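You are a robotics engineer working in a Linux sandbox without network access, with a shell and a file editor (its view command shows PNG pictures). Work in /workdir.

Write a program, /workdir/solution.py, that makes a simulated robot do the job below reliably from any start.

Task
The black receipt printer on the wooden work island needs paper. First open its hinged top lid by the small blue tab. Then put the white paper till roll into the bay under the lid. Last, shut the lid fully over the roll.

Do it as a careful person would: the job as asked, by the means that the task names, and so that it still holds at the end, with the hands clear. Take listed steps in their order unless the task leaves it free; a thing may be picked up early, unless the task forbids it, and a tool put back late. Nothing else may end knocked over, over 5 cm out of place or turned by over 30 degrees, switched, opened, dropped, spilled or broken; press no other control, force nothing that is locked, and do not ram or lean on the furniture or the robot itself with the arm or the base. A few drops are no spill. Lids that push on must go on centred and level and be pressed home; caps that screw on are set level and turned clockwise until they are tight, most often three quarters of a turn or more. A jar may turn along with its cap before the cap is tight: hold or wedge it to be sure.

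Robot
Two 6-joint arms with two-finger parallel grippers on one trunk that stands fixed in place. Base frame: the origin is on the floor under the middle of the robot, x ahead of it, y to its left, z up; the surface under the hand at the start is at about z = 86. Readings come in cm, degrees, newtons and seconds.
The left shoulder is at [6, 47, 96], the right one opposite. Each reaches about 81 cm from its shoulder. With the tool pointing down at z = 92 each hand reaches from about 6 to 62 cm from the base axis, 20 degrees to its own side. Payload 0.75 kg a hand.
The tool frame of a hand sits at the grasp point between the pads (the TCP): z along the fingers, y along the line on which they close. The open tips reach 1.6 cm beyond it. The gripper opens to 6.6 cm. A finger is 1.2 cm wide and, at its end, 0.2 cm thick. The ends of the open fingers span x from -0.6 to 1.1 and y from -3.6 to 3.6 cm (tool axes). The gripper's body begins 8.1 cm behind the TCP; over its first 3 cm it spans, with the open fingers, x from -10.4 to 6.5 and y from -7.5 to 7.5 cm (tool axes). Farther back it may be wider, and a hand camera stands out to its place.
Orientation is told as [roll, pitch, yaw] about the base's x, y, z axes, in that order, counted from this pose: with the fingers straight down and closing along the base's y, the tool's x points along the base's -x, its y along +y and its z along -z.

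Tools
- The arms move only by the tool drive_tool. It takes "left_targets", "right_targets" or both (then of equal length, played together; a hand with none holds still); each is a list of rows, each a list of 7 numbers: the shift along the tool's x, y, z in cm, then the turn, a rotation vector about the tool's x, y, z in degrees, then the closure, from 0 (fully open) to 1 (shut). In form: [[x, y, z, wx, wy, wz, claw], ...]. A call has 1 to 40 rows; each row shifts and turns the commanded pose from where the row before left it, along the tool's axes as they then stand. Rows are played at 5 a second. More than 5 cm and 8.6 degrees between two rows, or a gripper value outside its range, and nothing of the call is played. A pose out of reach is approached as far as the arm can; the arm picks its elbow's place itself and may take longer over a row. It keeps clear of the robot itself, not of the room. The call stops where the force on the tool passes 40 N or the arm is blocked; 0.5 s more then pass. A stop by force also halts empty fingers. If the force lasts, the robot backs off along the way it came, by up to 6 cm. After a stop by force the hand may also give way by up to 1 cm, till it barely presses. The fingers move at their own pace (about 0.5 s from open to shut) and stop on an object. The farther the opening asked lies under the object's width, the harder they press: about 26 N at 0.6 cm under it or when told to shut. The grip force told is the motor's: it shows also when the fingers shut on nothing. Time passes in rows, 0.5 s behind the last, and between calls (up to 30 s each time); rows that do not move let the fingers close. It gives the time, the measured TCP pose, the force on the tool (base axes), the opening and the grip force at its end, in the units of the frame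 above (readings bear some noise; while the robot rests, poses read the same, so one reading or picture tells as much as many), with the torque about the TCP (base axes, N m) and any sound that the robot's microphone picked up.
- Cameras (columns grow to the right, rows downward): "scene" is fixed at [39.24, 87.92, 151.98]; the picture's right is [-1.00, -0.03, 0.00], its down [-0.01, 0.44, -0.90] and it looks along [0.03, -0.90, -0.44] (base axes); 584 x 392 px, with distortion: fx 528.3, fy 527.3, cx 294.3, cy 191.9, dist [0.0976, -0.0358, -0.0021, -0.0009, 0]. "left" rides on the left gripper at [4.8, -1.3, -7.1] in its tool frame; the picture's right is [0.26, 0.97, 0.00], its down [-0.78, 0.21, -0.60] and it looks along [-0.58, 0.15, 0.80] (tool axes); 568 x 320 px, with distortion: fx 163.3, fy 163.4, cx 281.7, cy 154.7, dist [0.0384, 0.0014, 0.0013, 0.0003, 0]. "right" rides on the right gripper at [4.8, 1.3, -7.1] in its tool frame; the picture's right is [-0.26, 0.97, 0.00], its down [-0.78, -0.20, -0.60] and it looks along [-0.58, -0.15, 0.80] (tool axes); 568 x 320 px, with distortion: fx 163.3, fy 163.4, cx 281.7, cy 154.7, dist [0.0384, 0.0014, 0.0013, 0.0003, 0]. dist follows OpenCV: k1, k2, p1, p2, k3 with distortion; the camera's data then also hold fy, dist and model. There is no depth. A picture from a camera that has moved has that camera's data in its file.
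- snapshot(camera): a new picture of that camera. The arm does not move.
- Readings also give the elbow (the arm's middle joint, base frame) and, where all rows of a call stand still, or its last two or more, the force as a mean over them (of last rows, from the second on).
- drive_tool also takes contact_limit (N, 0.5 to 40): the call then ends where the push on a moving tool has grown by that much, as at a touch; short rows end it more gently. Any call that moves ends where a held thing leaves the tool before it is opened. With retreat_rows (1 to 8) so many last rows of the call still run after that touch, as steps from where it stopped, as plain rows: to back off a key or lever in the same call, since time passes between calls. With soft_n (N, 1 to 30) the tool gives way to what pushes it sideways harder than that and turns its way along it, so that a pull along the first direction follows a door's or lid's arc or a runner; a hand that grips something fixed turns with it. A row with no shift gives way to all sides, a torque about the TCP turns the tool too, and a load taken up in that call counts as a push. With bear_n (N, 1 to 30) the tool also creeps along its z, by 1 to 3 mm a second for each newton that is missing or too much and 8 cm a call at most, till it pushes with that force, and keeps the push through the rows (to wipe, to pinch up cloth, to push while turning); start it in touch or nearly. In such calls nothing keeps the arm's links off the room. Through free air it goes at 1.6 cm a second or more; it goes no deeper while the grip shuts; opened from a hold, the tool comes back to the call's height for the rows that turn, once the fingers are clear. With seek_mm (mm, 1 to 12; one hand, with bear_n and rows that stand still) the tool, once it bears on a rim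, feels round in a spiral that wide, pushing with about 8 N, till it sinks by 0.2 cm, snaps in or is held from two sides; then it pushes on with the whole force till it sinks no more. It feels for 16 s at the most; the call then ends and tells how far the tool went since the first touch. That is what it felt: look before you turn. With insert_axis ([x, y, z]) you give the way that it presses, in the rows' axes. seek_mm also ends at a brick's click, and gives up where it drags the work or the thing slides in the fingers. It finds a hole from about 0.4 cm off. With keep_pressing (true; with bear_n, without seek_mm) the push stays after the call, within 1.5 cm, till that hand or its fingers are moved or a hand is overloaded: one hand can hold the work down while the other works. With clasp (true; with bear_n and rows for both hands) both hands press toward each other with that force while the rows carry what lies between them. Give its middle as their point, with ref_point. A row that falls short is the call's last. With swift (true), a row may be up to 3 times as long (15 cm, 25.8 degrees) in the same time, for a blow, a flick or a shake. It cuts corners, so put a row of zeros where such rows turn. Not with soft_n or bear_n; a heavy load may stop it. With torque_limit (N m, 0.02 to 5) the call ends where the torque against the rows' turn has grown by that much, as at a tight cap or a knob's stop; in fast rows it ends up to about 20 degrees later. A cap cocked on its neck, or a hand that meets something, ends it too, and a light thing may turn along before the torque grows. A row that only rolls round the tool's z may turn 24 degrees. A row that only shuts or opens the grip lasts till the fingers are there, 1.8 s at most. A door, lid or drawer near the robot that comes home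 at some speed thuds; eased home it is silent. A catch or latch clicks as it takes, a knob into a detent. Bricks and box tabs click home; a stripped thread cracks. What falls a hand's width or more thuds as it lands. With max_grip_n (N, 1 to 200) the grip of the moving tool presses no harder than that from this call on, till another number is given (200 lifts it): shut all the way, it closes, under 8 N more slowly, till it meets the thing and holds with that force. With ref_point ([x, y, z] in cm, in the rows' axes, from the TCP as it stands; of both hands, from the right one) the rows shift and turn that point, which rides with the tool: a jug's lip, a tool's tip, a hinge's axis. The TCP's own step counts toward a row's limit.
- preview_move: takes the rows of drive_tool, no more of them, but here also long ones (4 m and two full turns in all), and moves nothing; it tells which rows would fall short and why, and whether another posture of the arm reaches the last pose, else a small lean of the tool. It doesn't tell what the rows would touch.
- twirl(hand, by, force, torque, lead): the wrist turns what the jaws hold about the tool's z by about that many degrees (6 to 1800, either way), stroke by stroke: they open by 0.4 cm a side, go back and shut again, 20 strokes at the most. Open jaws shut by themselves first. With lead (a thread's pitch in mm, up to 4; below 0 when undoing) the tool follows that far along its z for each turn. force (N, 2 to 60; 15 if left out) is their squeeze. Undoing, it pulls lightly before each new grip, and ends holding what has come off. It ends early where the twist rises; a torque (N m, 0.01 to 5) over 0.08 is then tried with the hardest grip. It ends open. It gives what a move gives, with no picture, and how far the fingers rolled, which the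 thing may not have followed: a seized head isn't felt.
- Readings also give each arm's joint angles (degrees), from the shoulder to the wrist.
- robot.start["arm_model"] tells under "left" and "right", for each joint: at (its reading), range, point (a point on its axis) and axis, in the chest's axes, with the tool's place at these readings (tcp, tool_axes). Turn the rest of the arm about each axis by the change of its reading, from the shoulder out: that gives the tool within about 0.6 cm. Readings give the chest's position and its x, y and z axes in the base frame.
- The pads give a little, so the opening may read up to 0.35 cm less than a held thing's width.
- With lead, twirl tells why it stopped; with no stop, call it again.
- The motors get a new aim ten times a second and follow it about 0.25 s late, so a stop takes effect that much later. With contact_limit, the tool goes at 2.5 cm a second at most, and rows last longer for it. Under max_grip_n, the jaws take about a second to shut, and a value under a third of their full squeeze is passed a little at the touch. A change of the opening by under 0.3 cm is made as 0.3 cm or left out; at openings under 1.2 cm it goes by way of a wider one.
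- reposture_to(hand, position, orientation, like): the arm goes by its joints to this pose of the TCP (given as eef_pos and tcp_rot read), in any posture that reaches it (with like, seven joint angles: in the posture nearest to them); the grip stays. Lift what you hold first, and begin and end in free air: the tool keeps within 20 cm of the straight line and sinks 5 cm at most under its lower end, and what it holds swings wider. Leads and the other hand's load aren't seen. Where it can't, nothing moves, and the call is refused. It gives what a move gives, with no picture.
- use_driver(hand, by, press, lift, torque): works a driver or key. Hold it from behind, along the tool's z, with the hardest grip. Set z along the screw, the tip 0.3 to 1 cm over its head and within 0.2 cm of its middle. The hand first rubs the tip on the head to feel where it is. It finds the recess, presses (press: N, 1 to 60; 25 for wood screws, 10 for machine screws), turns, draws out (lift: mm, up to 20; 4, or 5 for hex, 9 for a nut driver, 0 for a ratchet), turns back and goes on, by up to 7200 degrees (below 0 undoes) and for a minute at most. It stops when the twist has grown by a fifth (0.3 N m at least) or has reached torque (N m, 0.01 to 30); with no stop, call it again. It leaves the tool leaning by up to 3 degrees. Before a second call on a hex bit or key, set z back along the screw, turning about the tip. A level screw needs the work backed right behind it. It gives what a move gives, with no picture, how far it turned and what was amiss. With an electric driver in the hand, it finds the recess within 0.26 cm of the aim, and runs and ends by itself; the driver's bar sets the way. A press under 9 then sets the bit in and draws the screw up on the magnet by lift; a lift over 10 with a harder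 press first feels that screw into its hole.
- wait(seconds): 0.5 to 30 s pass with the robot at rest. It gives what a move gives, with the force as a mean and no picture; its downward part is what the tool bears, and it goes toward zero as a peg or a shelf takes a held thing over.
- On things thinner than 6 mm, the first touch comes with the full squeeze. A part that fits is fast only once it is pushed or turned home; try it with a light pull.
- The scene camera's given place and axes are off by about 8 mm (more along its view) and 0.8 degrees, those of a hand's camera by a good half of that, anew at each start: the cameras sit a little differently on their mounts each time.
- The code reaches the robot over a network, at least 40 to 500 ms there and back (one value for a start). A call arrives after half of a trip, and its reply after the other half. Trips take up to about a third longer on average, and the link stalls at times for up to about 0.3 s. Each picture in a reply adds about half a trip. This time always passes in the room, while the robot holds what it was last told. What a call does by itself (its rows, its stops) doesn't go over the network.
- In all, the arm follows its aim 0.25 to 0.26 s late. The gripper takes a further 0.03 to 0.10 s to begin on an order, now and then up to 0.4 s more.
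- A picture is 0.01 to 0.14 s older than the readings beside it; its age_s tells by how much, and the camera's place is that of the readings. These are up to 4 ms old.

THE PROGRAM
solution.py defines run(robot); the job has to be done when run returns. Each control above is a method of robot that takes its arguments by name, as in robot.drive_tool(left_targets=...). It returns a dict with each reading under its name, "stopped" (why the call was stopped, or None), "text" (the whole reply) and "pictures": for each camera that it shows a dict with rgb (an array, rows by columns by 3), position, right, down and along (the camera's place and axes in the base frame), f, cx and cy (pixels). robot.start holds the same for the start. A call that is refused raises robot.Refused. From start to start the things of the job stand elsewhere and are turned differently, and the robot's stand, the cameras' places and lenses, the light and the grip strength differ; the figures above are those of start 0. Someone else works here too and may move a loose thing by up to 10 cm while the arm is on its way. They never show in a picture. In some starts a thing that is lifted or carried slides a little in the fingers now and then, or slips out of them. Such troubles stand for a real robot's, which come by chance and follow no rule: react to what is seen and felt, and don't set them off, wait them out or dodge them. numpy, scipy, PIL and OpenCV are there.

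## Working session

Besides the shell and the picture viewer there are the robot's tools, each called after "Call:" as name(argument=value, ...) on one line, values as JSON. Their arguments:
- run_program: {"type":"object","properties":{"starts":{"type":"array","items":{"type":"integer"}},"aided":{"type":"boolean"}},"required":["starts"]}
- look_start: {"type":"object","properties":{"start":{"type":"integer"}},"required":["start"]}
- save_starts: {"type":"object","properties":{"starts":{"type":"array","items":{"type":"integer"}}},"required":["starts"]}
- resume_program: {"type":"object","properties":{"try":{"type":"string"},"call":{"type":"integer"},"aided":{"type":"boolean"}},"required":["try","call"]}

Start 0 reads:
t: 0.0
left_eef_pos: [30.03, 46.96, 115.84]
left_tcp_rot: [0.1, 0.3, 0.1]
left_wrist_force: [0.1, 0.2, -0.3]
left_wrist_torque: [-0.01, 0.03, 0.05]
left_opening: 6.61
left_grasp_force: 0.1
left_joint angles: [0.1, -19.3, 0.0, 90.8, -0.1, 108.9, 0.1]
left_elbow: [1.7, 46.99, 126.3]
right_eef_pos: [30.31, -18.45, 120.94]
right_tcp_rot: [-0.3, 0.3, 0.0]
right_wrist_force: [-0.2, -1.0, -0.1]
right_wrist_torque: [0.08, 0.01, 0.02]
right_opening: 6.61
right_grasp_force: 0.1
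right_joint angles: [49.6, 14.1, 0.0, 40.7, 0.0, 125.6, 49.5]
right_elbow: [14.5, -37.0, 123.6]
chest position: [0.0, -0.01, 96.01]
chest axes: [[1.0, 0.0, 0.0], [0.0, 1.0, 0.0], [0.0, 0.0, 1.0]]
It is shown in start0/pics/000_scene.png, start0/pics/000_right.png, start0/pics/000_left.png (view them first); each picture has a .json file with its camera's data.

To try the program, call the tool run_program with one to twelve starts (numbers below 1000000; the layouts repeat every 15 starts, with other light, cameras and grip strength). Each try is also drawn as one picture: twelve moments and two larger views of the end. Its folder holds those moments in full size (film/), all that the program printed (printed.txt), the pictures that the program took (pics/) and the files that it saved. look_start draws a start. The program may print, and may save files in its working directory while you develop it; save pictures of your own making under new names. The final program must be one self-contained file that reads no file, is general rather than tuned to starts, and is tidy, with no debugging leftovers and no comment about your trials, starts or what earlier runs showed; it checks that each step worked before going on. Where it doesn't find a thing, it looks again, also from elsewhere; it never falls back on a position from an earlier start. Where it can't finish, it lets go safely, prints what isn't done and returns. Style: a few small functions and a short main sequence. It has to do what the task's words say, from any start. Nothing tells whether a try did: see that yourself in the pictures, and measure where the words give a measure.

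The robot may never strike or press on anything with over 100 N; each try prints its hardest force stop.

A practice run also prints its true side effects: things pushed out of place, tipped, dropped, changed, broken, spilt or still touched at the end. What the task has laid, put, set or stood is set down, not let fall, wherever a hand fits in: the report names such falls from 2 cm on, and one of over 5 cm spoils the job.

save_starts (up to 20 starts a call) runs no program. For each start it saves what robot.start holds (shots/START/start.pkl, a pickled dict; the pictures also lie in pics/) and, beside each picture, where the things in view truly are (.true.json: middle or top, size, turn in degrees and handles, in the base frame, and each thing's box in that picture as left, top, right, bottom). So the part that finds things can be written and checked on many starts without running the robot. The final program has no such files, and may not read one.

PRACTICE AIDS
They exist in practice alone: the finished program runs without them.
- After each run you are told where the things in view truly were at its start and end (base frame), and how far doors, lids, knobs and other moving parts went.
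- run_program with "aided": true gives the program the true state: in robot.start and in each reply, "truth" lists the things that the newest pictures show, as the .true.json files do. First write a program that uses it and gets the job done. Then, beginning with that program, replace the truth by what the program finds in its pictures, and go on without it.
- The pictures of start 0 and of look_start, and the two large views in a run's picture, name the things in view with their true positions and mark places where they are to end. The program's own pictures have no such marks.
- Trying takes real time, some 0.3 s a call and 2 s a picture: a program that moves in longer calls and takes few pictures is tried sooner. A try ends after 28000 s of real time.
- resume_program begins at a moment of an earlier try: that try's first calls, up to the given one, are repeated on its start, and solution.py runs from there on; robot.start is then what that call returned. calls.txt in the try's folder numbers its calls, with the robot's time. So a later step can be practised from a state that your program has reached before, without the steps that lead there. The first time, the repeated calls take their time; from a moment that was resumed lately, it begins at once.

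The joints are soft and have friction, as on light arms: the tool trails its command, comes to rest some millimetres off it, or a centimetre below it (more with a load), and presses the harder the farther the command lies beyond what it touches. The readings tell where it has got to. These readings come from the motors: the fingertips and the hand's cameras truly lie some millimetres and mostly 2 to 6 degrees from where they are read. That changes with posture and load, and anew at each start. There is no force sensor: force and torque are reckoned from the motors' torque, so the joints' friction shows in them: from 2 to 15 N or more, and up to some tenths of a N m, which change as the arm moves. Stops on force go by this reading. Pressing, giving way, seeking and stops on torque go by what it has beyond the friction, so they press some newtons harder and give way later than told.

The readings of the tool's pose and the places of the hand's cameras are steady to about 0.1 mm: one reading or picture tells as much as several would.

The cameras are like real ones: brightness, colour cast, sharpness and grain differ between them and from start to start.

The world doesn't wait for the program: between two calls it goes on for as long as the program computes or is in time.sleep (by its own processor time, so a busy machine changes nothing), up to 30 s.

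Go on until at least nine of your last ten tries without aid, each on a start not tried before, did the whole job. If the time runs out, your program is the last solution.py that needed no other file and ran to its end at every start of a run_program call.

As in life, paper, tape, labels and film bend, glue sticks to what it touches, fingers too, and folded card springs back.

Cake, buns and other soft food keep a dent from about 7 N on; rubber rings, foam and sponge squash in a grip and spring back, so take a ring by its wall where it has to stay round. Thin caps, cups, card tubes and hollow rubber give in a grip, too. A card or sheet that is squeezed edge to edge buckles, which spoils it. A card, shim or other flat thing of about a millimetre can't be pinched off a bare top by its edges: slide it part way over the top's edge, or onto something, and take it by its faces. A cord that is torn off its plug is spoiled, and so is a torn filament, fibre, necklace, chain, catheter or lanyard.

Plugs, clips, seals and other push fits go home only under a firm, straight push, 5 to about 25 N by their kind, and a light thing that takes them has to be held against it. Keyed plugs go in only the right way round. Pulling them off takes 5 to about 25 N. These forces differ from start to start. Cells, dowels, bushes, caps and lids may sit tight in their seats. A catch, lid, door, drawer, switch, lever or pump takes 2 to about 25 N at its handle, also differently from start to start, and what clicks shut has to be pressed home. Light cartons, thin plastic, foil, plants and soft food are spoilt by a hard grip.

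```bash
cd /workdir; ls -laR . | head -50; for f in start0/pics/*.json; do echo $f; cat $f; echo; done; nproc; python3 -V
```

```text
.:
total 16
drwxr-xr-x  4 agent agent 4096 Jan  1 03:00 .
drwxr-xr-x 22 root  root  4096 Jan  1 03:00 ..
drwxr-xr-x  2 agent agent 4096 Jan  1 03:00 pics
drwxr-xr-x  3 agent agent 4096 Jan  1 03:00 start0

./pics:
total 8
drwxr-xr-x 2 agent agent 4096 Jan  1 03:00 .
drwxr-xr-x 4 agent agent 4096 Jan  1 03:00 ..

./start0:
total 12
drwxr-xr-x 3 agent agent 4096 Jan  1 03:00 .
drwxr-xr-x 4 agent agent 4096 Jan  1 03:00 ..
drwxr-xr-x 2 agent agent 4096 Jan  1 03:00 pics

./start0/pics:
total 764
drwxr-xr-x 2 agent agent   4096 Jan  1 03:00 .
drwxr-xr-x 3 agent agent   4096 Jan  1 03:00 ..
-rw-r--r-- 1 agent agent    271 Jan  1  1970 000_left.json
-rw-r--r-- 1 agent agent 240924 Jan  1  1970 000_left.png
-rw-r--r-- 1 agent agent    275 Jan  1  1970 000_right.json
-rw-r--r-- 1 agent agent 226306 Jan  1  1970 000_right.png
-rw-r--r-- 1 agent agent    277 Jan  1  1970 000_scene.json
-rw-r--r-- 1 agent agent 289250 Jan  1  1970 000_scene.png
start0/pics/000_left.json
{"position": [25.3, 45.64, 122.94], "right": [-0.2569, 0.9664, 0.002], "down": [0.7786, 0.2058, 0.5928], "along": [0.5725, 0.1539, -0.8054], "f": 163.3, "cx": 281.7, "cy": 154.7, "fy": 163.4, "dist": [0.0384, 0.0014, 0.0013, 0.0003, 0], "model": "radial", "age_s": 0.028}
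start0/pics/000_right.json
{"position": [25.48, -17.18, 128.06], "right": [0.2556, 0.9668, -0.0067], "down": [0.7779, -0.2015, 0.5952], "along": [0.574, -0.1573, -0.8036], "f": 163.3, "cx": 281.7, "cy": 154.7, "fy": 163.4, "dist": [0.0384, 0.0014, 0.0013, 0.0003, 0], "model": "radial", "age_s": 0.017}
start0/pics/000_scene.json
{"position": [39.24, 87.92, 151.98], "right": [-0.9995, -0.0305, 0.0], "down": [-0.0135, 0.4415, -0.8972], "along": [0.0274, -0.8967, -0.4417], "f": 528.3, "cx": 294.3, "cy": 191.9, "fy": 527.3, "dist": [0.0976, -0.0358, -0.0021, -0.0009, 0], "model": "radial", "age_s": 0.099}
2
Python 3.13.15
```

View /workdir/start0/pics/000_scene.png

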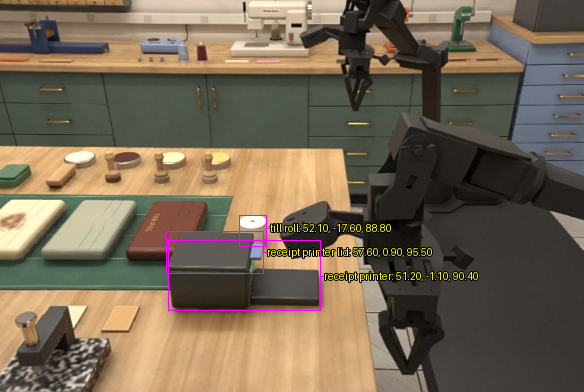

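View /workdir/start0/pics/000_right.png

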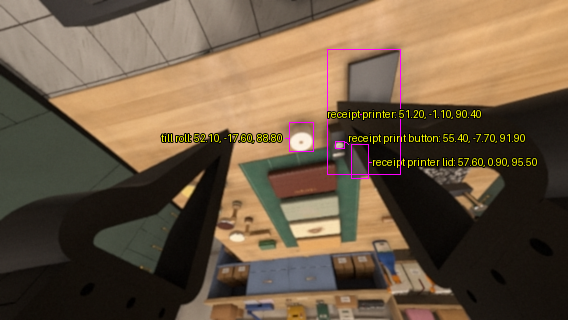

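View /workdir/start0/pics/000_left.png

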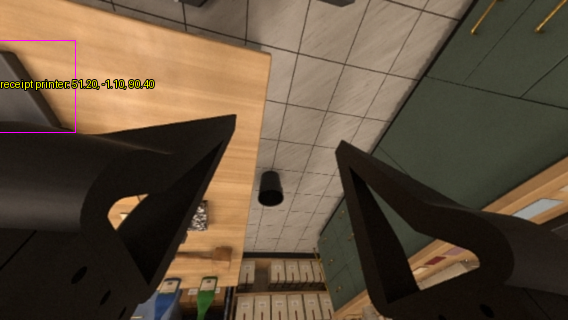

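Call:
save_starts(starts=[0,1,2,3,4,5,6,7,8,9,10,11,12,13,14,15,16,17,18,19])

```text
shots/0: start.pkl, pics/000_scene.true.json, pics/000_right.true.json, pics/000_left.true.json
shots/1: start.pkl, pics/000_scene.true.json, pics/000_right.true.json, pics/000_left.true.json
shots/2: start.pkl, pics/000_scene.true.json, pics/000_right.true.json, pics/000_left.true.json
shots/3: start.pkl, pics/000_scene.true.json, pics/000_right.true.json, pics/000_left.true.json
shots/4: start.pkl, pics/000_scene.true.json, pics/000_right.true.json, pics/000_left.true.json
shots/5: start.pkl, pics/000_scene.true.json, pics/000_right.true.json, pics/000_left.true.json
shots/6: start.pkl, pics/000_scene.true.json, pics/000_right.true.json, pics/000_left.true.json
shots/7: start.pkl, pics/000_scene.true.json, pics/000_right.true.json, pics/000_left.true.json
shots/8: start.pkl, pics/000_scene.true.json, pics/000_right.true.json, pics/000_left.true.json
shots/9: start.pkl, pics/000_scene.true.json, pics/000_right.true.json, pics/000_left.true.json
shots/10: start.pkl, pics/000_scene.true.json, pics/000_right.true.json, pics/000_left.true.json
shots/11: start.pkl, pics/000_scene.true.json, pics/000_right.true.json, pics/000_left.true.json
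shots/12: start.pkl, pics/000_scene.true.json, pics/000_right.true.json, pics/000_left.true.json
shots/13: start.pkl, pics/000_scene.true.json, pics/000_right.true.json, pics/000_left.true.json
shots/14: start.pkl, pics/000_scene.true.json, pics/000_right.true.json, pics/000_left.true.json
shots/15: start.pkl, pics/000_scene.true.json, pics/000_right.true.json, pics/000_left.true.json
shots/16: start.pkl, pics/000_scene.true.json, pics/000_right.true.json, pics/000_left.true.json
shots/17: start.pkl, pics/000_scene.true.json, pics/000_right.true.json, pics/000_left.true.json
shots/18: start.pkl, pics/000_scene.true.json, pics/000_right.true.json, pics/000_left.true.json
shots/19: start.pkl, pics/000_scene.true.json, pics/000_right.true.json, pics/000_left.true.json
```

```bash
cd /workdir; ls shots/0 shots/0/pics; cat shots/0/pics/*.true.json; python3 -c "
import pickle,pprint
d=pickle.load(open('shots/0/start.pkl','rb'))
for k,v in d.items():
    if k=='pictures':
        for c,p in v.items(): print(c,{a:(b if a!='rgb' else b.shape) for a,b in p.items()})
    else: print(k,repr(v))
"
```

```text
shots/0:
pics
start.pkl

shots/0/pics:
000_left.json
000_left.png
000_left.true.json
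000_right.json
000_right.png
000_right.true.json
000_scene.json
000_scene.png
000_scene.true.json
{"time_s": 0.0, "things": [{"name": "receipt printer lid", "centre": [57.6, 0.9, 95.5], "handles": [[48.8, 0.9, 95.4]], "moves": "turns", "axis": [0.0, 1.0, 0.0], "pivot": [65.4, 0.9, 95.4], "now": -0.0, "shut_open": [0.0, 95.0]}, {"name": "till roll", "centre": [52.1, -17.6, 88.8], "size": [6.2, 6.2, 5.7], "yaw": 99.0, "tilt": 0, "foot_top_z": [86.0, 91.7]}, {"name": "receipt print button", "centre": [55.4, -7.7, 91.9], "handles": [[55.4, -7.7, 92.2]], "moves": "slides", "axis": [0.01, 0.0, -1.0], "now": -0.0, "shut_open": [0.0, 0.3]}, {"name": "receipt printer", "centre": [51.2, -1.1, 90.4], "size": [17.0, 28.5, 8.5], "yaw": -90.0, "tilt": 1, "foot_top_z": [86.0, 94.9], "box": [-44, 40, 75, 132]}]}{"time_s": 0.0, "things": [{"name": "receipt printer lid", "centre": [57.6, 0.9, 95.5], "handles": [[48.8, 0.9, 95.4]], "moves": "turns", "axis": [0.0, 1.0, 0.0], "pivot": [65.4, 0.9, 95.4], "now": -0.0, "shut_open": [0.0, 95.0], "box": [351, 144, 368, 178]}, {"name": "till roll", "centre": [52.1, -17.6, 88.8], "size": [6.2, 6.2, 5.7], "yaw": 99.0, "tilt": 0, "foot_top_z": [86.0, 91.7], "box": [289, 122, 313, 151]}, {"name": "receipt print button", "centre": [55.4, -7.7, 91.9], "handles": [[55.4, -7.7, 92.2]], "moves": "slides", "axis": [0.01, 0.0, -1.0], "now": -0.0, "shut_open": [0.0, 0.3], "box": [335, 141, 344, 148]}, {"name": "receipt printer", "centre": [51.2, -1.1, 90.4], "size": [17.0, 28.5, 8.5], "yaw": -90.0, "tilt": 1, "foot_top_z": [86.0, 94.9], "box": [327, 49, 400, 174]}]}{"time_s": 0.0, "things": [{"name": "receipt printer lid", "centre": [57.6, 0.9, 95.5], "handles": [[48.8, 0.9, 95.4]], "moves": "turns", "axis": [0.0, 1.0, 0.0], "pivot": [65.4, 0.9, 95.4], "now":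 -0.0, "shut_open": [0.0, 95.0], "box": [166, 231, 263, 273]}, {"name": "till roll", "centre": [52.1, -17.6, 88.8], "size": [6.2, 6.2, 5.7], "yaw": 99.0, "tilt": 0, "foot_top_z": [86.0, 91.7], "box": [239, 215, 266, 246]}, {"name": "receipt print button", "centre": [55.4, -7.7, 91.9], "handles": [[55.4, -7.7, 92.2]], "moves": "slides", "axis": [0.01, 0.0, -1.0], "now": -0.0, "shut_open": [0.0, 0.3]}, {"name": "receipt printer", "centre": [51.2, -1.1, 90.4], "size": [17.0, 28.5, 8.5], "yaw": -90.0, "tilt": 1, "foot_top_z": [86.0, 94.9], "box": [168, 240, 320, 310]}]}stopped None
text 't: 0.0\nleft_eef_pos: [30.03, 46.96, 115.84]\nleft_tcp_rot: [0.1, 0.3, 0.1]\nleft_wrist_force: [0.1, 0.2, -0.3]\nleft_wrist_torque: [-0.01, 0.03, 0.05]\nleft_opening: 6.61\nleft_grasp_force: 0.1\nleft_joint angles: [0.1, -19.3, 0.0, 90.8, -0.1, 108.9, 0.1]\nleft_elbow: [1.7, 46.99, 126.3]\nright_eef_pos: [30.31, -18.45, 120.94]\nright_tcp_rot: [-0.3, 0.3, 0.0]\nright_wrist_force: [-0.2, -1.0, -0.1]\nright_wrist_torque: [0.08, 0.01, 0.02]\nright_opening: 6.61\nright_grasp_force: 0.1\nright_joint angles: [49.6, 14.1, 0.0, 40.7, 0.0, 125.6, 49.5]\nright_elbow: [14.5, -37.0, 123.6]\nchest position: [0.0, -0.01, 96.01]\nchest axes: [[1.0, 0.0, 0.0], [0.0, 1.0, 0.0], [0.0, 0.0, 1.0]]'
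t 0.0
left_eef_pos [30.03, 46.96, 115.84]
left_tcp_rot [0.1, 0.3, 0.1]
left_wrist_force [0.1, 0.2, -0.3]
left_wrist_torque [-0.01, 0.03, 0.05]
left_opening 6.61
left_grasp_force 0.1
left_joint angles [0.1, -19.3, 0.0, 90.8, -0.1, 108.9, 0.1]
left_elbow [1.7, 46.99, 126.3]
right_eef_pos [30.31, -18.45, 120.94]
right_tcp_rot [-0.3, 0.3, 0.0]
right_wrist_force [-0.2, -1.0, -0.1]
right_wrist_torque [0.08, 0.01, 0.02]
right_opening 6.61
right_grasp_force 0.1
right_joint angles [49.6, 14.1, 0.0, 40.7, 0.0, 125.6, 49.5]
right_elbow [14.5, -37.0, 123.6]
chest position [0.0, -0.01, 96.01]
chest axes [[1.0, 0.0, 0.0], [0.0, 1.0, 0.0], [0.0, 0.0, 1.0]]
scene {'position': array([ 39.24,  87.92, 151.98]), 'right': array([-0.9995, -0.0305,  0.    ]), 'down': array([-0.0135,  0.4415, -0.8972]), 'along': array([ 0.0274, -0.8967, -0.4417]), 'f': 528.3, 'cx': 294.3, 'cy': 191.9, 'fy': 527.3, 'dist': array([ 0.0976, -0.0358, -0.0021, -0.0009,  0.    ]), 'model': 'radial', 'age_s': 0.099, 'rgb': (392, 584, 3)}
right {'position': array([ 25.48, -17.18, 128.06]), 'right': array([ 0.2556,  0.9668, -0.0067]), 'down': array([ 0.7779, -0.2015,  0.5952]), 'along': array([ 0.574 , -0.1573, -0.8036]), 'f': 163.3, 'cx': 281.7, 'cy': 154.7, 'fy': 163.4, 'dist': array([0.0384, 0.0014, 0.0013, 0.0003, 0.    ]), 'model': 'radial', 'age_s': 0.017, 'rgb': (320, 568, 3)}
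left {'position': array([ 25.3 ,  45.64, 122.94]), 'right': array([-0.2569,  0.9664,  0.002 ]), 'down': array([0.7786, 0.2058, 0.5928]), 'along': array([ 0.5725,  0.1539, -0.8054]), 'f': 163.3, 'cx': 281.7, 'cy': 154.7, 'fy': 163.4, 'dist': array([0.0384, 0.0014, 0.0013, 0.0003, 0.    ]), 'model': 'radial', 'age_s': 0.028, 'rgb': (320, 568, 3)}
arm_model {'left': {'at': [0.12, -19.29, 0.0, 90.79, -0.07, 108.89, 0.13], 'range': [[-175.0, 175.0], [-104.0, 70.0], [0.0, 0.0], [2.0, 178.0], [-175.0, 175.0], [-105.0, 126.0], [-175.0, 175.0]], 'point': [[6.0, 47.0, -4.81], [6.0, 47.0, 0.0], [6.0, 47.0, 0.0], [1.71, 47.01, 30.28], [20.68, 46.97, 36.63], [30.16, 46.95, 39.8], [30.09, 46.96, 29.33]], 'axis': [[0.0, 0.0, -1.0], [0.0021, 1.0, 0.0], [0.0, 0.0, 0.0], [0.0021, 1.0, 0.0], [-0.9484, 0.002, -0.3172], [0.0017, 1.0, 0.0012], [0.0069, -0.0012, 1.0]], 'slides': [False, False, False, False, False, False, False], 'tcp': [30.03, 46.97, 19.83], 'tool_axes': [[-1.0, -0.0013, 0.0061], [-0.0013, 1.0, 0.0012], [-0.0061, 0.0012, -1.0]]}, 'right': {'at': [49.58, 14.13, 0.0, 40.74, 0.04, 125.55, 49.51], 'range': [[-175.0, 175.0], [-104.0, 70.0], [0.0, 0.0], [2.0, 178.0], [-175.0, 175.0], [-105.0, 126.0], [-175.0, 175.0]], 'point': [[6.0, -47.0, -4.8], [6.0, -47.0, 0.0], [6.0, -47.0, 0.0], [14.49, -37.03, 27.64], [25.1, -24.57, 39.15], [30.4, -18.35, 44.9], [30.35, -18.4, 34.43]], 'axis': [[0.0, 0.0, 1.0], [-0.7613, 0.6484, 0.0], [0.0, 0.0, 0.0], [-0.7613, 0.6484, 0.0], [0.5303, 0.6227, 0.5754], [-0.7616, 0.6481, 0.0005], [-0.0052, -0.0053, -1.0]], 'slides': [False, False, False, False, False, False, False], 'tcp': [30.3, -18.45, 24.93], 'tool_axes': [[-1.0, -0.0008, 0.0044], [-0.0008, 1.0, -0.0053], [-0.0044, -0.0053, -1.0]]}}
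```

```bash
cd /workdir; mkdir -p tmp; python3 -c "
from PIL import Image
for g in range(4):
    W=Image.new('RGB',(584*3,392*2))
    for k in range(6):
        s=g*6+k
        if s>=20: break
        W.paste(Image.open(f'shots/{s}/pics/000_scene.png'),(584*(k%3),392*(k//3)))
    W.save(f'tmp/scenes{g}.png')
"
```

```text
(no output)
```

View /workdir/tmp/scenes0.png

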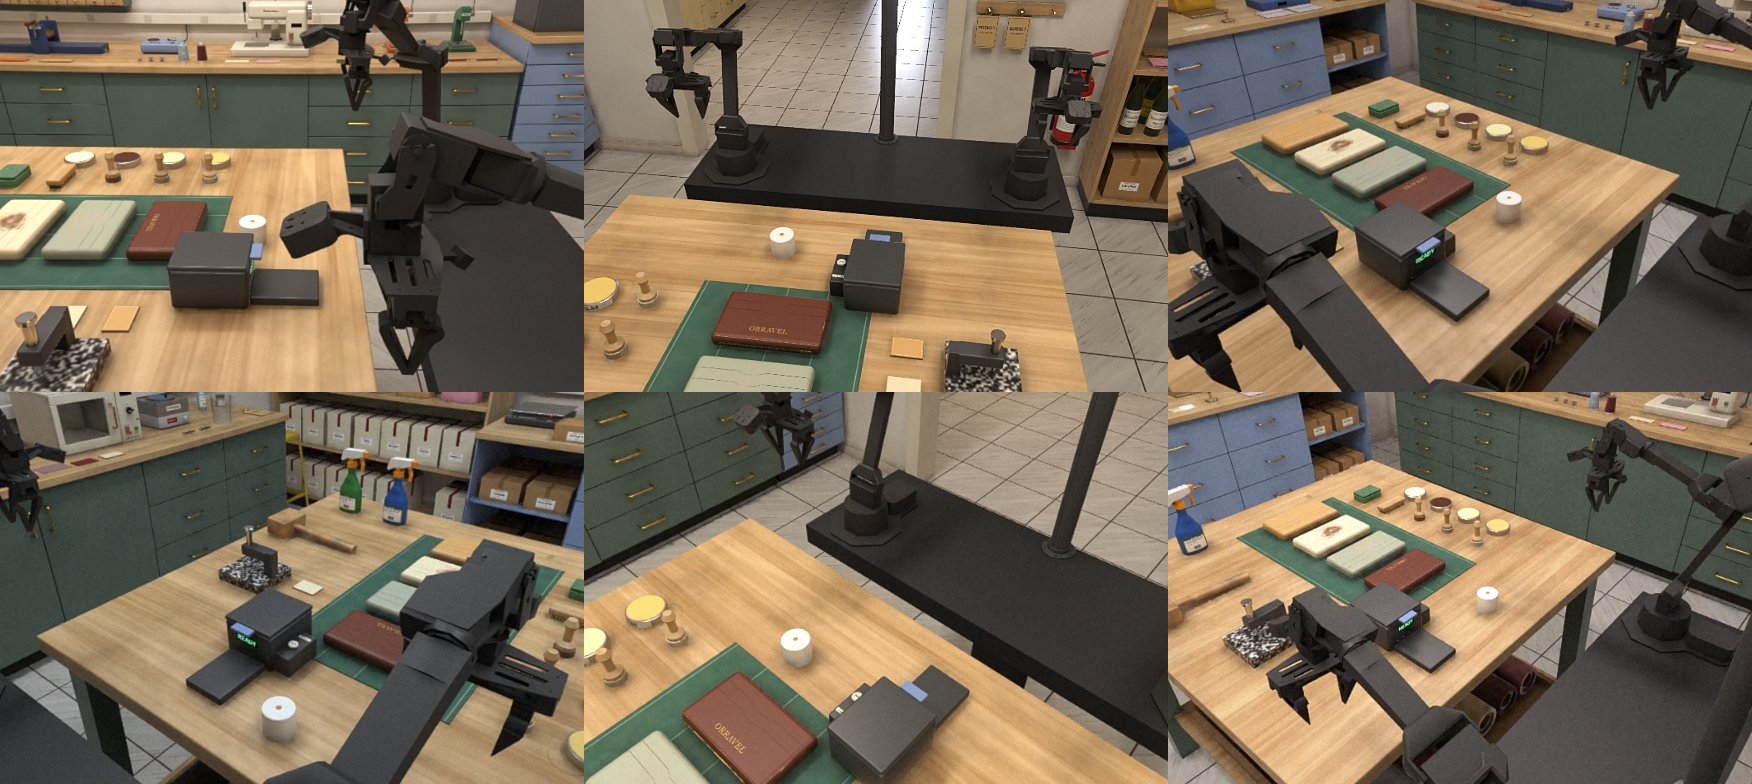

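View /workdir/tmp/scenes1.png

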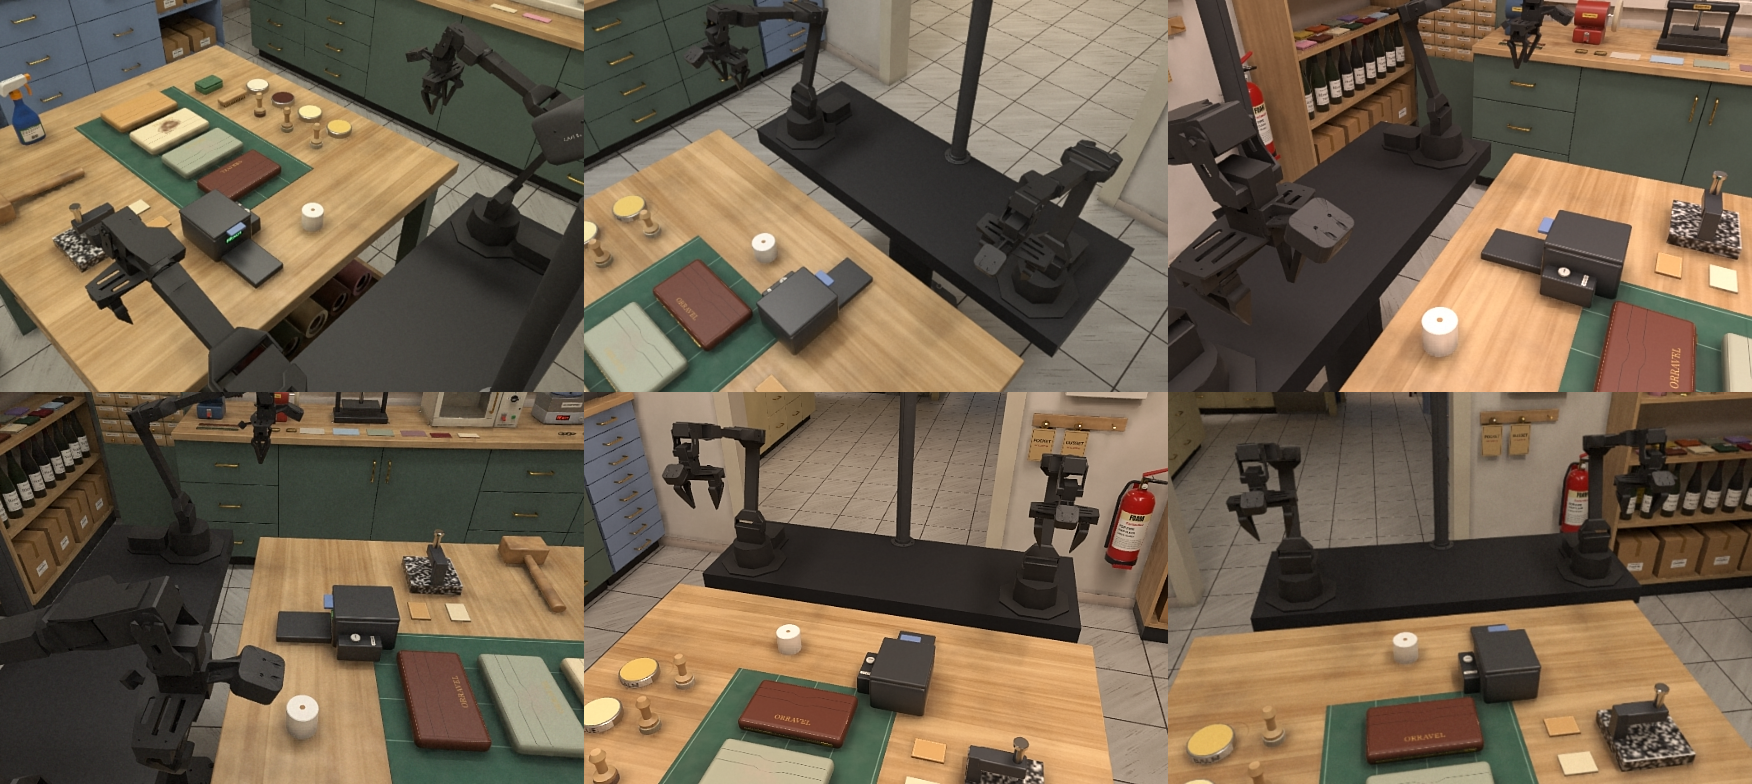

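View /workdir/tmp/scenes2.png

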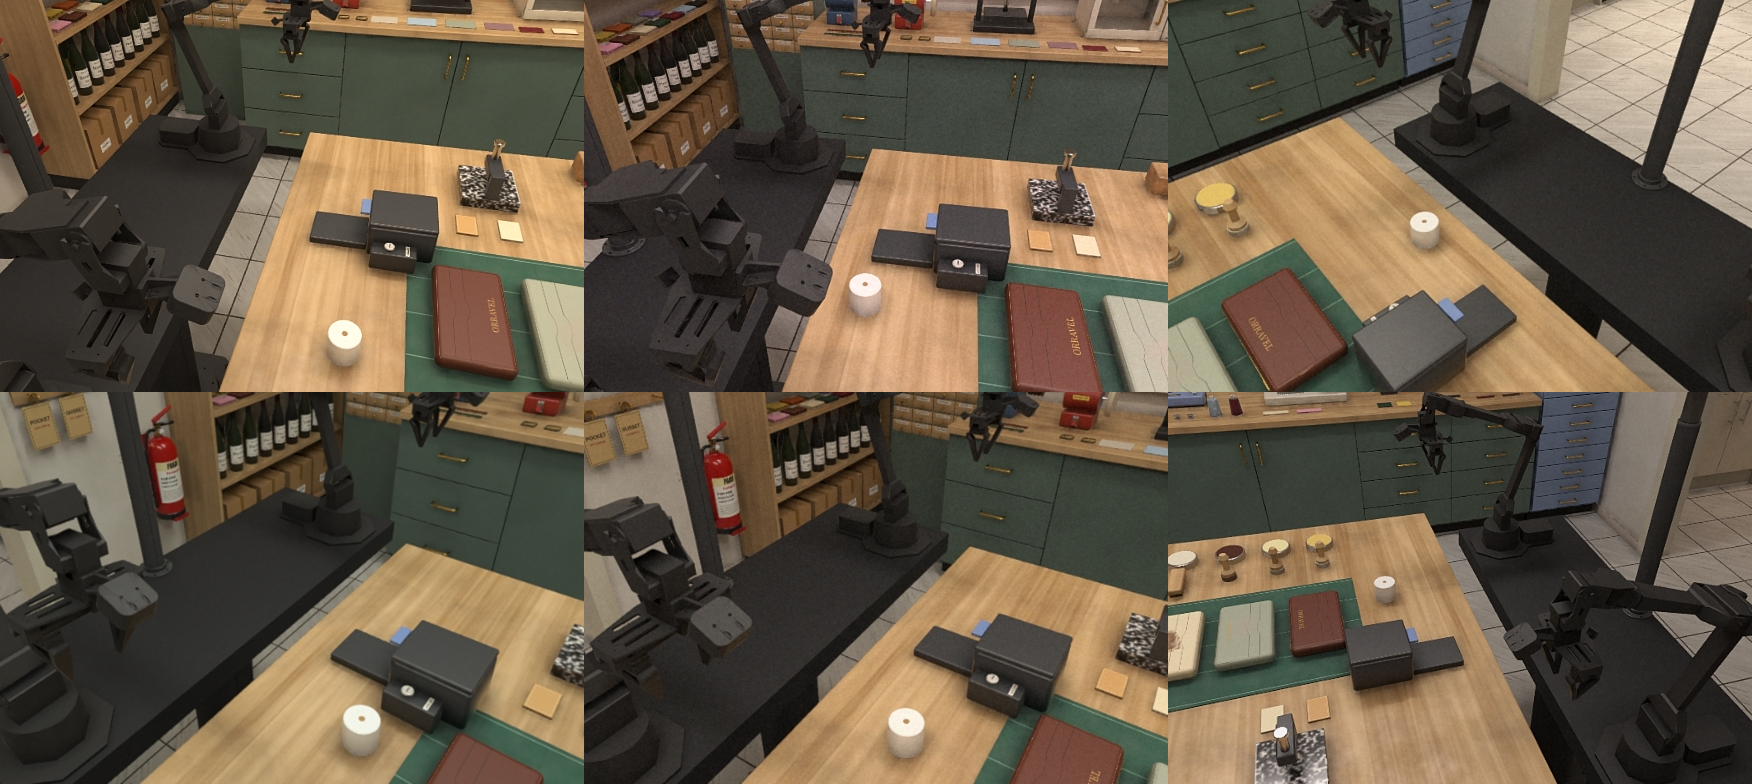

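```bash
cd /workdir; python3 -c "
import json,pickle
for s in range(20):
    d=pickle.load(open(f'shots/{s}/start.pkl','rb'))
    T={}
    for c in ['scene','left','right']:
        for t in json.load(open(f'shots/{s}/pics/000_{c}.true.json'))['things']: T[t['name']]=t
    print('==',s,d['left_eef_pos'],d['right_eef_pos'],d['chest position'],d['pictures']['scene']['position'],d['pictures']['scene']['along'])
    for n,t in T.items():
        print('   ',n,{k:v for k,v in t.items() if k not in('name','box','moves','now')})
"
```

```text
== 0 [30.03, 46.96, 115.84] [30.31, -18.45, 120.94] [0.0, -0.01, 96.01] [ 39.24  87.92 151.98] [ 0.0274 -0.8967 -0.4417]
    receipt printer lid {'centre': [57.6, 0.9, 95.5], 'handles': [[48.8, 0.9, 95.4]], 'axis': [0.0, 1.0, 0.0], 'pivot': [65.4, 0.9, 95.4], 'shut_open': [0.0, 95.0]}
    till roll {'centre': [52.1, -17.6, 88.8], 'size': [6.2, 6.2, 5.7], 'yaw': 99.0, 'tilt': 0, 'foot_top_z': [86.0, 91.7]}
    receipt print button {'centre': [55.4, -7.7, 91.9], 'handles': [[55.4, -7.7, 92.2]], 'axis': [0.01, 0.0, -1.0], 'shut_open': [0.0, 0.3]}
    receipt printer {'centre': [51.2, -1.1, 90.4], 'size': [17.0, 28.5, 8.5], 'yaw': -90.0, 'tilt': 1, 'foot_top_z': [86.0, 94.9]}
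== 1 [30.04, 47.04, 115.79] [30.08, -47.0, 115.83] [-0.0, 0.0, 95.96] [148.65  16.1  180.75] [-0.8089 -0.0987 -0.5796]
    receipt printer lid {'centre': [57.6, 5.9, 95.5], 'handles': [[48.8, 5.9, 95.4]], 'axis': [0.0, 1.0, 0.0], 'pivot': [65.4, 5.9, 95.4], 'shut_open': [0.0, 95.0]}
    till roll {'centre': [46.8, -20.0, 88.8], 'size': [6.2, 6.2, 5.7], 'yaw': -84.0, 'tilt': 0, 'foot_top_z': [86.0, 91.7]}
== 2 [30.05, 46.98, 115.8] [30.09, -47.04, 115.81] [-0.0, -0.01, 95.99] [ -9.38  59.93 159.16] [ 0.5647 -0.6222 -0.5422]
    receipt printer lid {'centre': [57.6, 5.9, 95.5], 'handles': [[48.8, 5.9, 95.4]], 'axis': [0.0, 1.0, 0.0], 'pivot': [65.4, 5.9, 95.4], 'shut_open': [0.0, 95.0]}
    till roll {'centre': [51.4, -23.6, 88.8], 'size': [6.2, 6.2, 5.7], 'yaw': 62.0, 'tilt': 0, 'foot_top_z': [86.0, 91.7]}
== 3 [30.01, 47.02, 115.81] [30.03, -47.05, 115.86] [-0.0, -0.02, 96.02] [-14.47 -59.   157.54] [ 0.6818  0.5455 -0.4874]
    receipt printer lid {'centre': [57.6, 5.9, 95.5], 'handles': [[48.8, 5.9, 95.4]], 'axis': [0.0, 1.0, 0.0], 'pivot': [65.4, 5.9, 95.4], 'shut_open': [0.0, 95.0]}
    till roll {'centre': [39.3, -12.2, 88.8], 'size': [6.2, 6.2, 5.7], 'yaw': 127.0, 'tilt': 0, 'foot_top_z': [86.0, 91.7]}
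== 4 [30.06, 47.04, 115.8] [30.04, -47.0, 115.8] [0.01, -0.0, 96.0] [ 96.52  40.62 176.34] [-0.5499 -0.478  -0.6849]
    receipt printer lid {'centre': [57.6, 5.9, 95.5], 'handles': [[48.8, 5.9, 95.4]], 'axis': [0.0, 1.0, 0.0], 'pivot': [65.4, 5.9, 95.4], 'shut_open': [0.0, 95.0]}
    till roll {'centre': [53.4, -22.7, 88.8], 'size': [6.2, 6.2, 5.7], 'yaw': -15.0, 'tilt': 0, 'foot_top_z': [86.0, 91.7]}
== 5 [30.03, 46.99, 115.83] [30.06, -47.02, 115.83] [0.01, 0.01, 95.99] [-26.72  77.71 184.65] [ 0.5266 -0.6123 -0.5898]
    receipt printer lid {'centre': [62.6, 5.9, 95.5], 'handles': [[53.8, 5.9, 95.4]], 'axis': [0.0, 1.0, 0.0], 'pivot': [70.4, 5.9, 95.4], 'shut_open': [0.0, 95.0]}
    till roll {'centre': [47.8, -19.8, 88.8], 'size': [6.2, 6.2, 5.7], 'yaw': 70.0, 'tilt': 0, 'foot_top_z': [86.0, 91.7]}
== 6 [30.03, 47.05, 115.79] [30.07, -47.06, 115.85] [-0.01, -0.01, 96.0] [-28.41  70.23 191.94] [ 0.5272 -0.5433 -0.6534]
    receipt printer lid {'centre': [57.6, 10.9, 95.5], 'handles': [[48.8, 10.9, 95.4]], 'axis': [0.0, 1.0, 0.0], 'pivot': [65.4, 10.9, 95.4], 'shut_open': [0.0, 95.0]}
    till roll {'centre': [42.9, -11.6, 88.8], 'size': [6.2, 6.2, 5.7], 'yaw': -151.0, 'tilt': 0, 'foot_top_z': [86.0, 91.7]}
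== 7 [30.04, 47.04, 115.82] [30.03, -46.99, 115.86] [-0.0, -0.01, 96.02] [ 94.52  71.38 204.94] [-0.4936 -0.4841 -0.7225]
    receipt printer lid {'centre': [57.6, 10.9, 95.5], 'handles': [[48.8, 10.9, 95.4]], 'axis': [0.0, 1.0, 0.0], 'pivot': [65.4, 10.9, 95.4], 'shut_open': [0.0, 95.0]}
    till roll {'centre': [51.0, -11.9, 88.8], 'size': [6.2, 6.2, 5.7], 'yaw': 48.0, 'tilt': 0, 'foot_top_z': [86.0, 91.7]}
== 8 [30.01, 47.04, 115.83] [30.04, -47.03, 115.79] [0.0, -0.01, 95.98] [ 64.4  -76.33 155.48] [-0.3327  0.7776 -0.5336]
    receipt printer lid {'centre': [57.6, 5.9, 95.5], 'handles': [[48.8, 5.9, 95.4]], 'axis': [0.0, 1.0, 0.0], 'pivot': [65.4, 5.9, 95.4], 'shut_open': [0.0, 95.0]}
    till roll {'centre': [38.8, -22.9, 88.8], 'size': [6.2, 6.2, 5.7], 'yaw': 38.0, 'tilt': 0, 'foot_top_z': [86.0, 91.7]}
== 9 [30.02, 47.06, 115.8] [30.03, -47.06, 115.78] [-0.01, 0.0, 96.0] [ 42.82 -77.85 161.07] [-0.0231  0.8067 -0.5905]
    receipt printer lid {'centre': [57.6, 5.9, 95.5], 'handles': [[48.8, 5.9, 95.4]], 'axis': [0.0, 1.0, 0.0], 'pivot': [65.4, 5.9, 95.4], 'shut_open': [0.0, 95.0]}
    till roll {'centre': [43.8, -22.6, 88.8], 'size': [6.2, 6.2, 5.7], 'yaw': -95.0, 'tilt': 0, 'foot_top_z': [86.0, 91.7]}
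== 10 [30.05, 47.02, 115.77] [30.05, -47.01, 115.79] [-0.0, -0.01, 96.0] [148.76  31.49 177.6 ] [-0.8068 -0.1914 -0.559 ]
    receipt printer lid {'centre': [57.6, 15.9, 95.5], 'handles': [[48.8, 15.9, 95.4]], 'axis': [0.0, 1.0, 0.0], 'pivot': [65.4, 15.9, 95.4], 'shut_open': [0.0, 95.0]}
    till roll {'centre': [49.4, -16.6, 88.8], 'size': [6.2, 6.2, 5.7], 'yaw': 7.0, 'tilt': 0, 'foot_top_z': [86.0, 91.7]}
== 11 [30.03, 47.03, 115.81] [30.02, -47.03, 115.84] [0.01, 0.02, 96.01] [151.44 -19.63 173.38] [-0.8422  0.1229 -0.525 ]
    receipt printer lid {'centre': [57.6, 5.9, 95.5], 'handles': [[48.8, 5.9, 95.4]], 'axis': [0.0, 1.0, 0.0], 'pivot': [65.4, 5.9, 95.4], 'shut_open': [0.0, 95.0]}
    till roll {'centre': [45.1, -17.1, 88.8], 'size': [6.2, 6.2, 5.7], 'yaw': 77.0, 'tilt': 0, 'foot_top_z': [86.0, 91.7]}
== 12 [30.04, 47.03, 115.8] [30.05, -47.0, 115.84] [0.02, 0.01, 96.0] [ 55.18 -76.7  166.34] [-0.1622  0.7689 -0.6184]
    receipt printer lid {'centre': [62.6, 10.9, 95.5], 'handles': [[53.8, 10.9, 95.4]], 'axis': [0.0, 1.0, 0.0], 'pivot': [70.4, 10.9, 95.4], 'shut_open': [0.0, 95.0]}
    till roll {'centre': [53.5, -22.0, 88.8], 'size': [6.2, 6.2, 5.7], 'yaw': 86.0, 'tilt': 0, 'foot_top_z': [86.0, 91.7]}
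== 13 [30.02, 46.94, 115.82] [30.05, -47.07, 115.81] [0.01, -0.0, 95.99] [ 49.73 -77.71 159.02] [-0.1453  0.8154 -0.5604]
    receipt printer lid {'centre': [57.6, 5.9, 95.5], 'handles': [[48.8, 5.9, 95.4]], 'axis': [0.0, 1.0, 0.0], 'pivot': [65.4, 5.9, 95.4], 'shut_open': [0.0, 95.0]}
    till roll {'centre': [38.1, -11.4, 88.8], 'size': [6.2, 6.2, 5.7], 'yaw': 3.0, 'tilt': 0, 'foot_top_z': [86.0, 91.7]}
== 14 [30.04, 46.98, 115.82] [30.06, -47.03, 115.81] [-0.0, 0.01, 96.0] [ 83.67  49.86 173.65] [-0.4772 -0.5604 -0.6769]
    receipt printer lid {'centre': [57.6, 5.9, 95.5], 'handles': [[48.8, 5.9, 95.4]], 'axis': [0.0, 1.0, 0.0], 'pivot': [65.4, 5.9, 95.4], 'shut_open': [0.0, 95.0]}
    till roll {'centre': [37.8, -17.6, 88.8], 'size': [6.2, 6.2, 5.7], 'yaw': 13.0, 'tilt': 0, 'foot_top_z': [86.0, 91.7]}
== 15 [30.02, 46.97, 115.83] [30.04, -46.99, 115.83] [0.01, -0.01, 96.0] [ 78.52 -70.88 161.24] [-0.4811  0.6497 -0.5887]
    receipt printer lid {'centre': [57.6, 0.9, 95.5], 'handles': [[48.8, 0.9, 95.4]], 'axis': [0.0, 1.0, 0.0], 'pivot': [65.4, 0.9, 95.4], 'shut_open': [0.0, 95.0]}
    till roll {'centre': [52.1, -17.6, 88.8], 'size': [6.2, 6.2, 5.7], 'yaw': 99.0, 'tilt': 0, 'foot_top_z': [86.0, 91.7]}
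== 16 [30.03, 47.03, 115.77] [30.07, -47.01, 115.85] [-0.02, 0.01, 96.01] [ 73.8  -73.4  158.69] [-0.433   0.7084 -0.5574]
    receipt printer lid {'centre': [57.6, 5.9, 95.5], 'handles': [[48.8, 5.9, 95.4]], 'axis': [0.0, 1.0, 0.0], 'pivot': [65.4, 5.9, 95.4], 'shut_open': [0.0, 95.0]}
    till roll {'centre': [46.8, -20.0, 88.8], 'size': [6.2, 6.2, 5.7], 'yaw': -84.0, 'tilt': 0, 'foot_top_z': [86.0, 91.7]}
== 17 [30.03, 46.97, 115.79] [30.08, -47.05, 115.82] [0.0, -0.01, 95.99] [ 66.22 103.17 184.17] [-0.2311 -0.7679 -0.5974]
    receipt printer lid {'centre': [57.6, 5.9, 95.5], 'handles': [[48.8, 5.9, 95.4]], 'axis': [0.0, 1.0, 0.0], 'pivot': [65.4, 5.9, 95.4], 'shut_open': [0.0, 95.0]}
    till roll {'centre': [51.4, -23.6, 88.8], 'size': [6.2, 6.2, 5.7], 'yaw': 62.0, 'tilt': 0, 'foot_top_z': [86.0, 91.7]}
== 18 [30.02, 47.01, 115.83] [30.02, -47.05, 115.86] [0.01, 0.0, 95.99] [-26.43 -74.98 190.33] [ 0.5168  0.5878 -0.6224]
    receipt printer lid {'centre': [57.6, 5.9, 95.5], 'handles': [[48.8, 5.9, 95.4]], 'axis': [0.0, 1.0, 0.0], 'pivot': [65.4, 5.9, 95.4], 'shut_open': [0.0, 95.0]}
    till roll {'centre': [39.3, -12.2, 88.8], 'size': [6.2, 6.2, 5.7], 'yaw': 127.0, 'tilt': 0, 'foot_top_z': [86.0, 91.7]}
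== 19 [30.05, 47.05, 115.82] [30.04, -46.98, 115.81] [0.02, 0.02, 95.98] [ -1.92  53.27 172.53] [ 0.481  -0.6186 -0.6213]
    receipt printer lid {'centre': [57.6, 5.9, 95.5], 'handles': [[48.8, 5.9, 95.4]], 'axis': [0.0, 1.0, 0.0], 'pivot': [65.4, 5.9, 95.4], 'shut_open': [0.0, 95.0]}
    till roll {'centre': [53.4, -22.7, 88.8], 'size': [6.2, 6.2, 5.7], 'yaw': -15.0, 'tilt': 0, 'foot_top_z': [86.0, 91.7]}
```

```bash
cd /workdir; python3 -c "
from PIL import Image
import json
W=Image.new('RGB',(600*3,500*2))
for k,s in enumerate([0,2,3,8,13,15]):
    T={t['name']:t for t in json.load(open(f'shots/{s}/pics/000_scene.true.json'))['things']}
    b=T['receipt printer lid']['box']
    cx,cy=(b[0]+b[2])/2,(b[1]+b[3])/2+20
    im=Image.open(f'shots/{s}/pics/000_scene.png').crop((int(cx-100),int(cy-75),int(cx+80),int(cy+75))).resize((600,500),Image.LANCZOS)
    im=im.point(lambda v:255*(v/255)**0.65)
    W.paste(im,(600*(k%3),500*(k//3)))
W.save('tmp/z.png')
"
```

```text
(no output)
```

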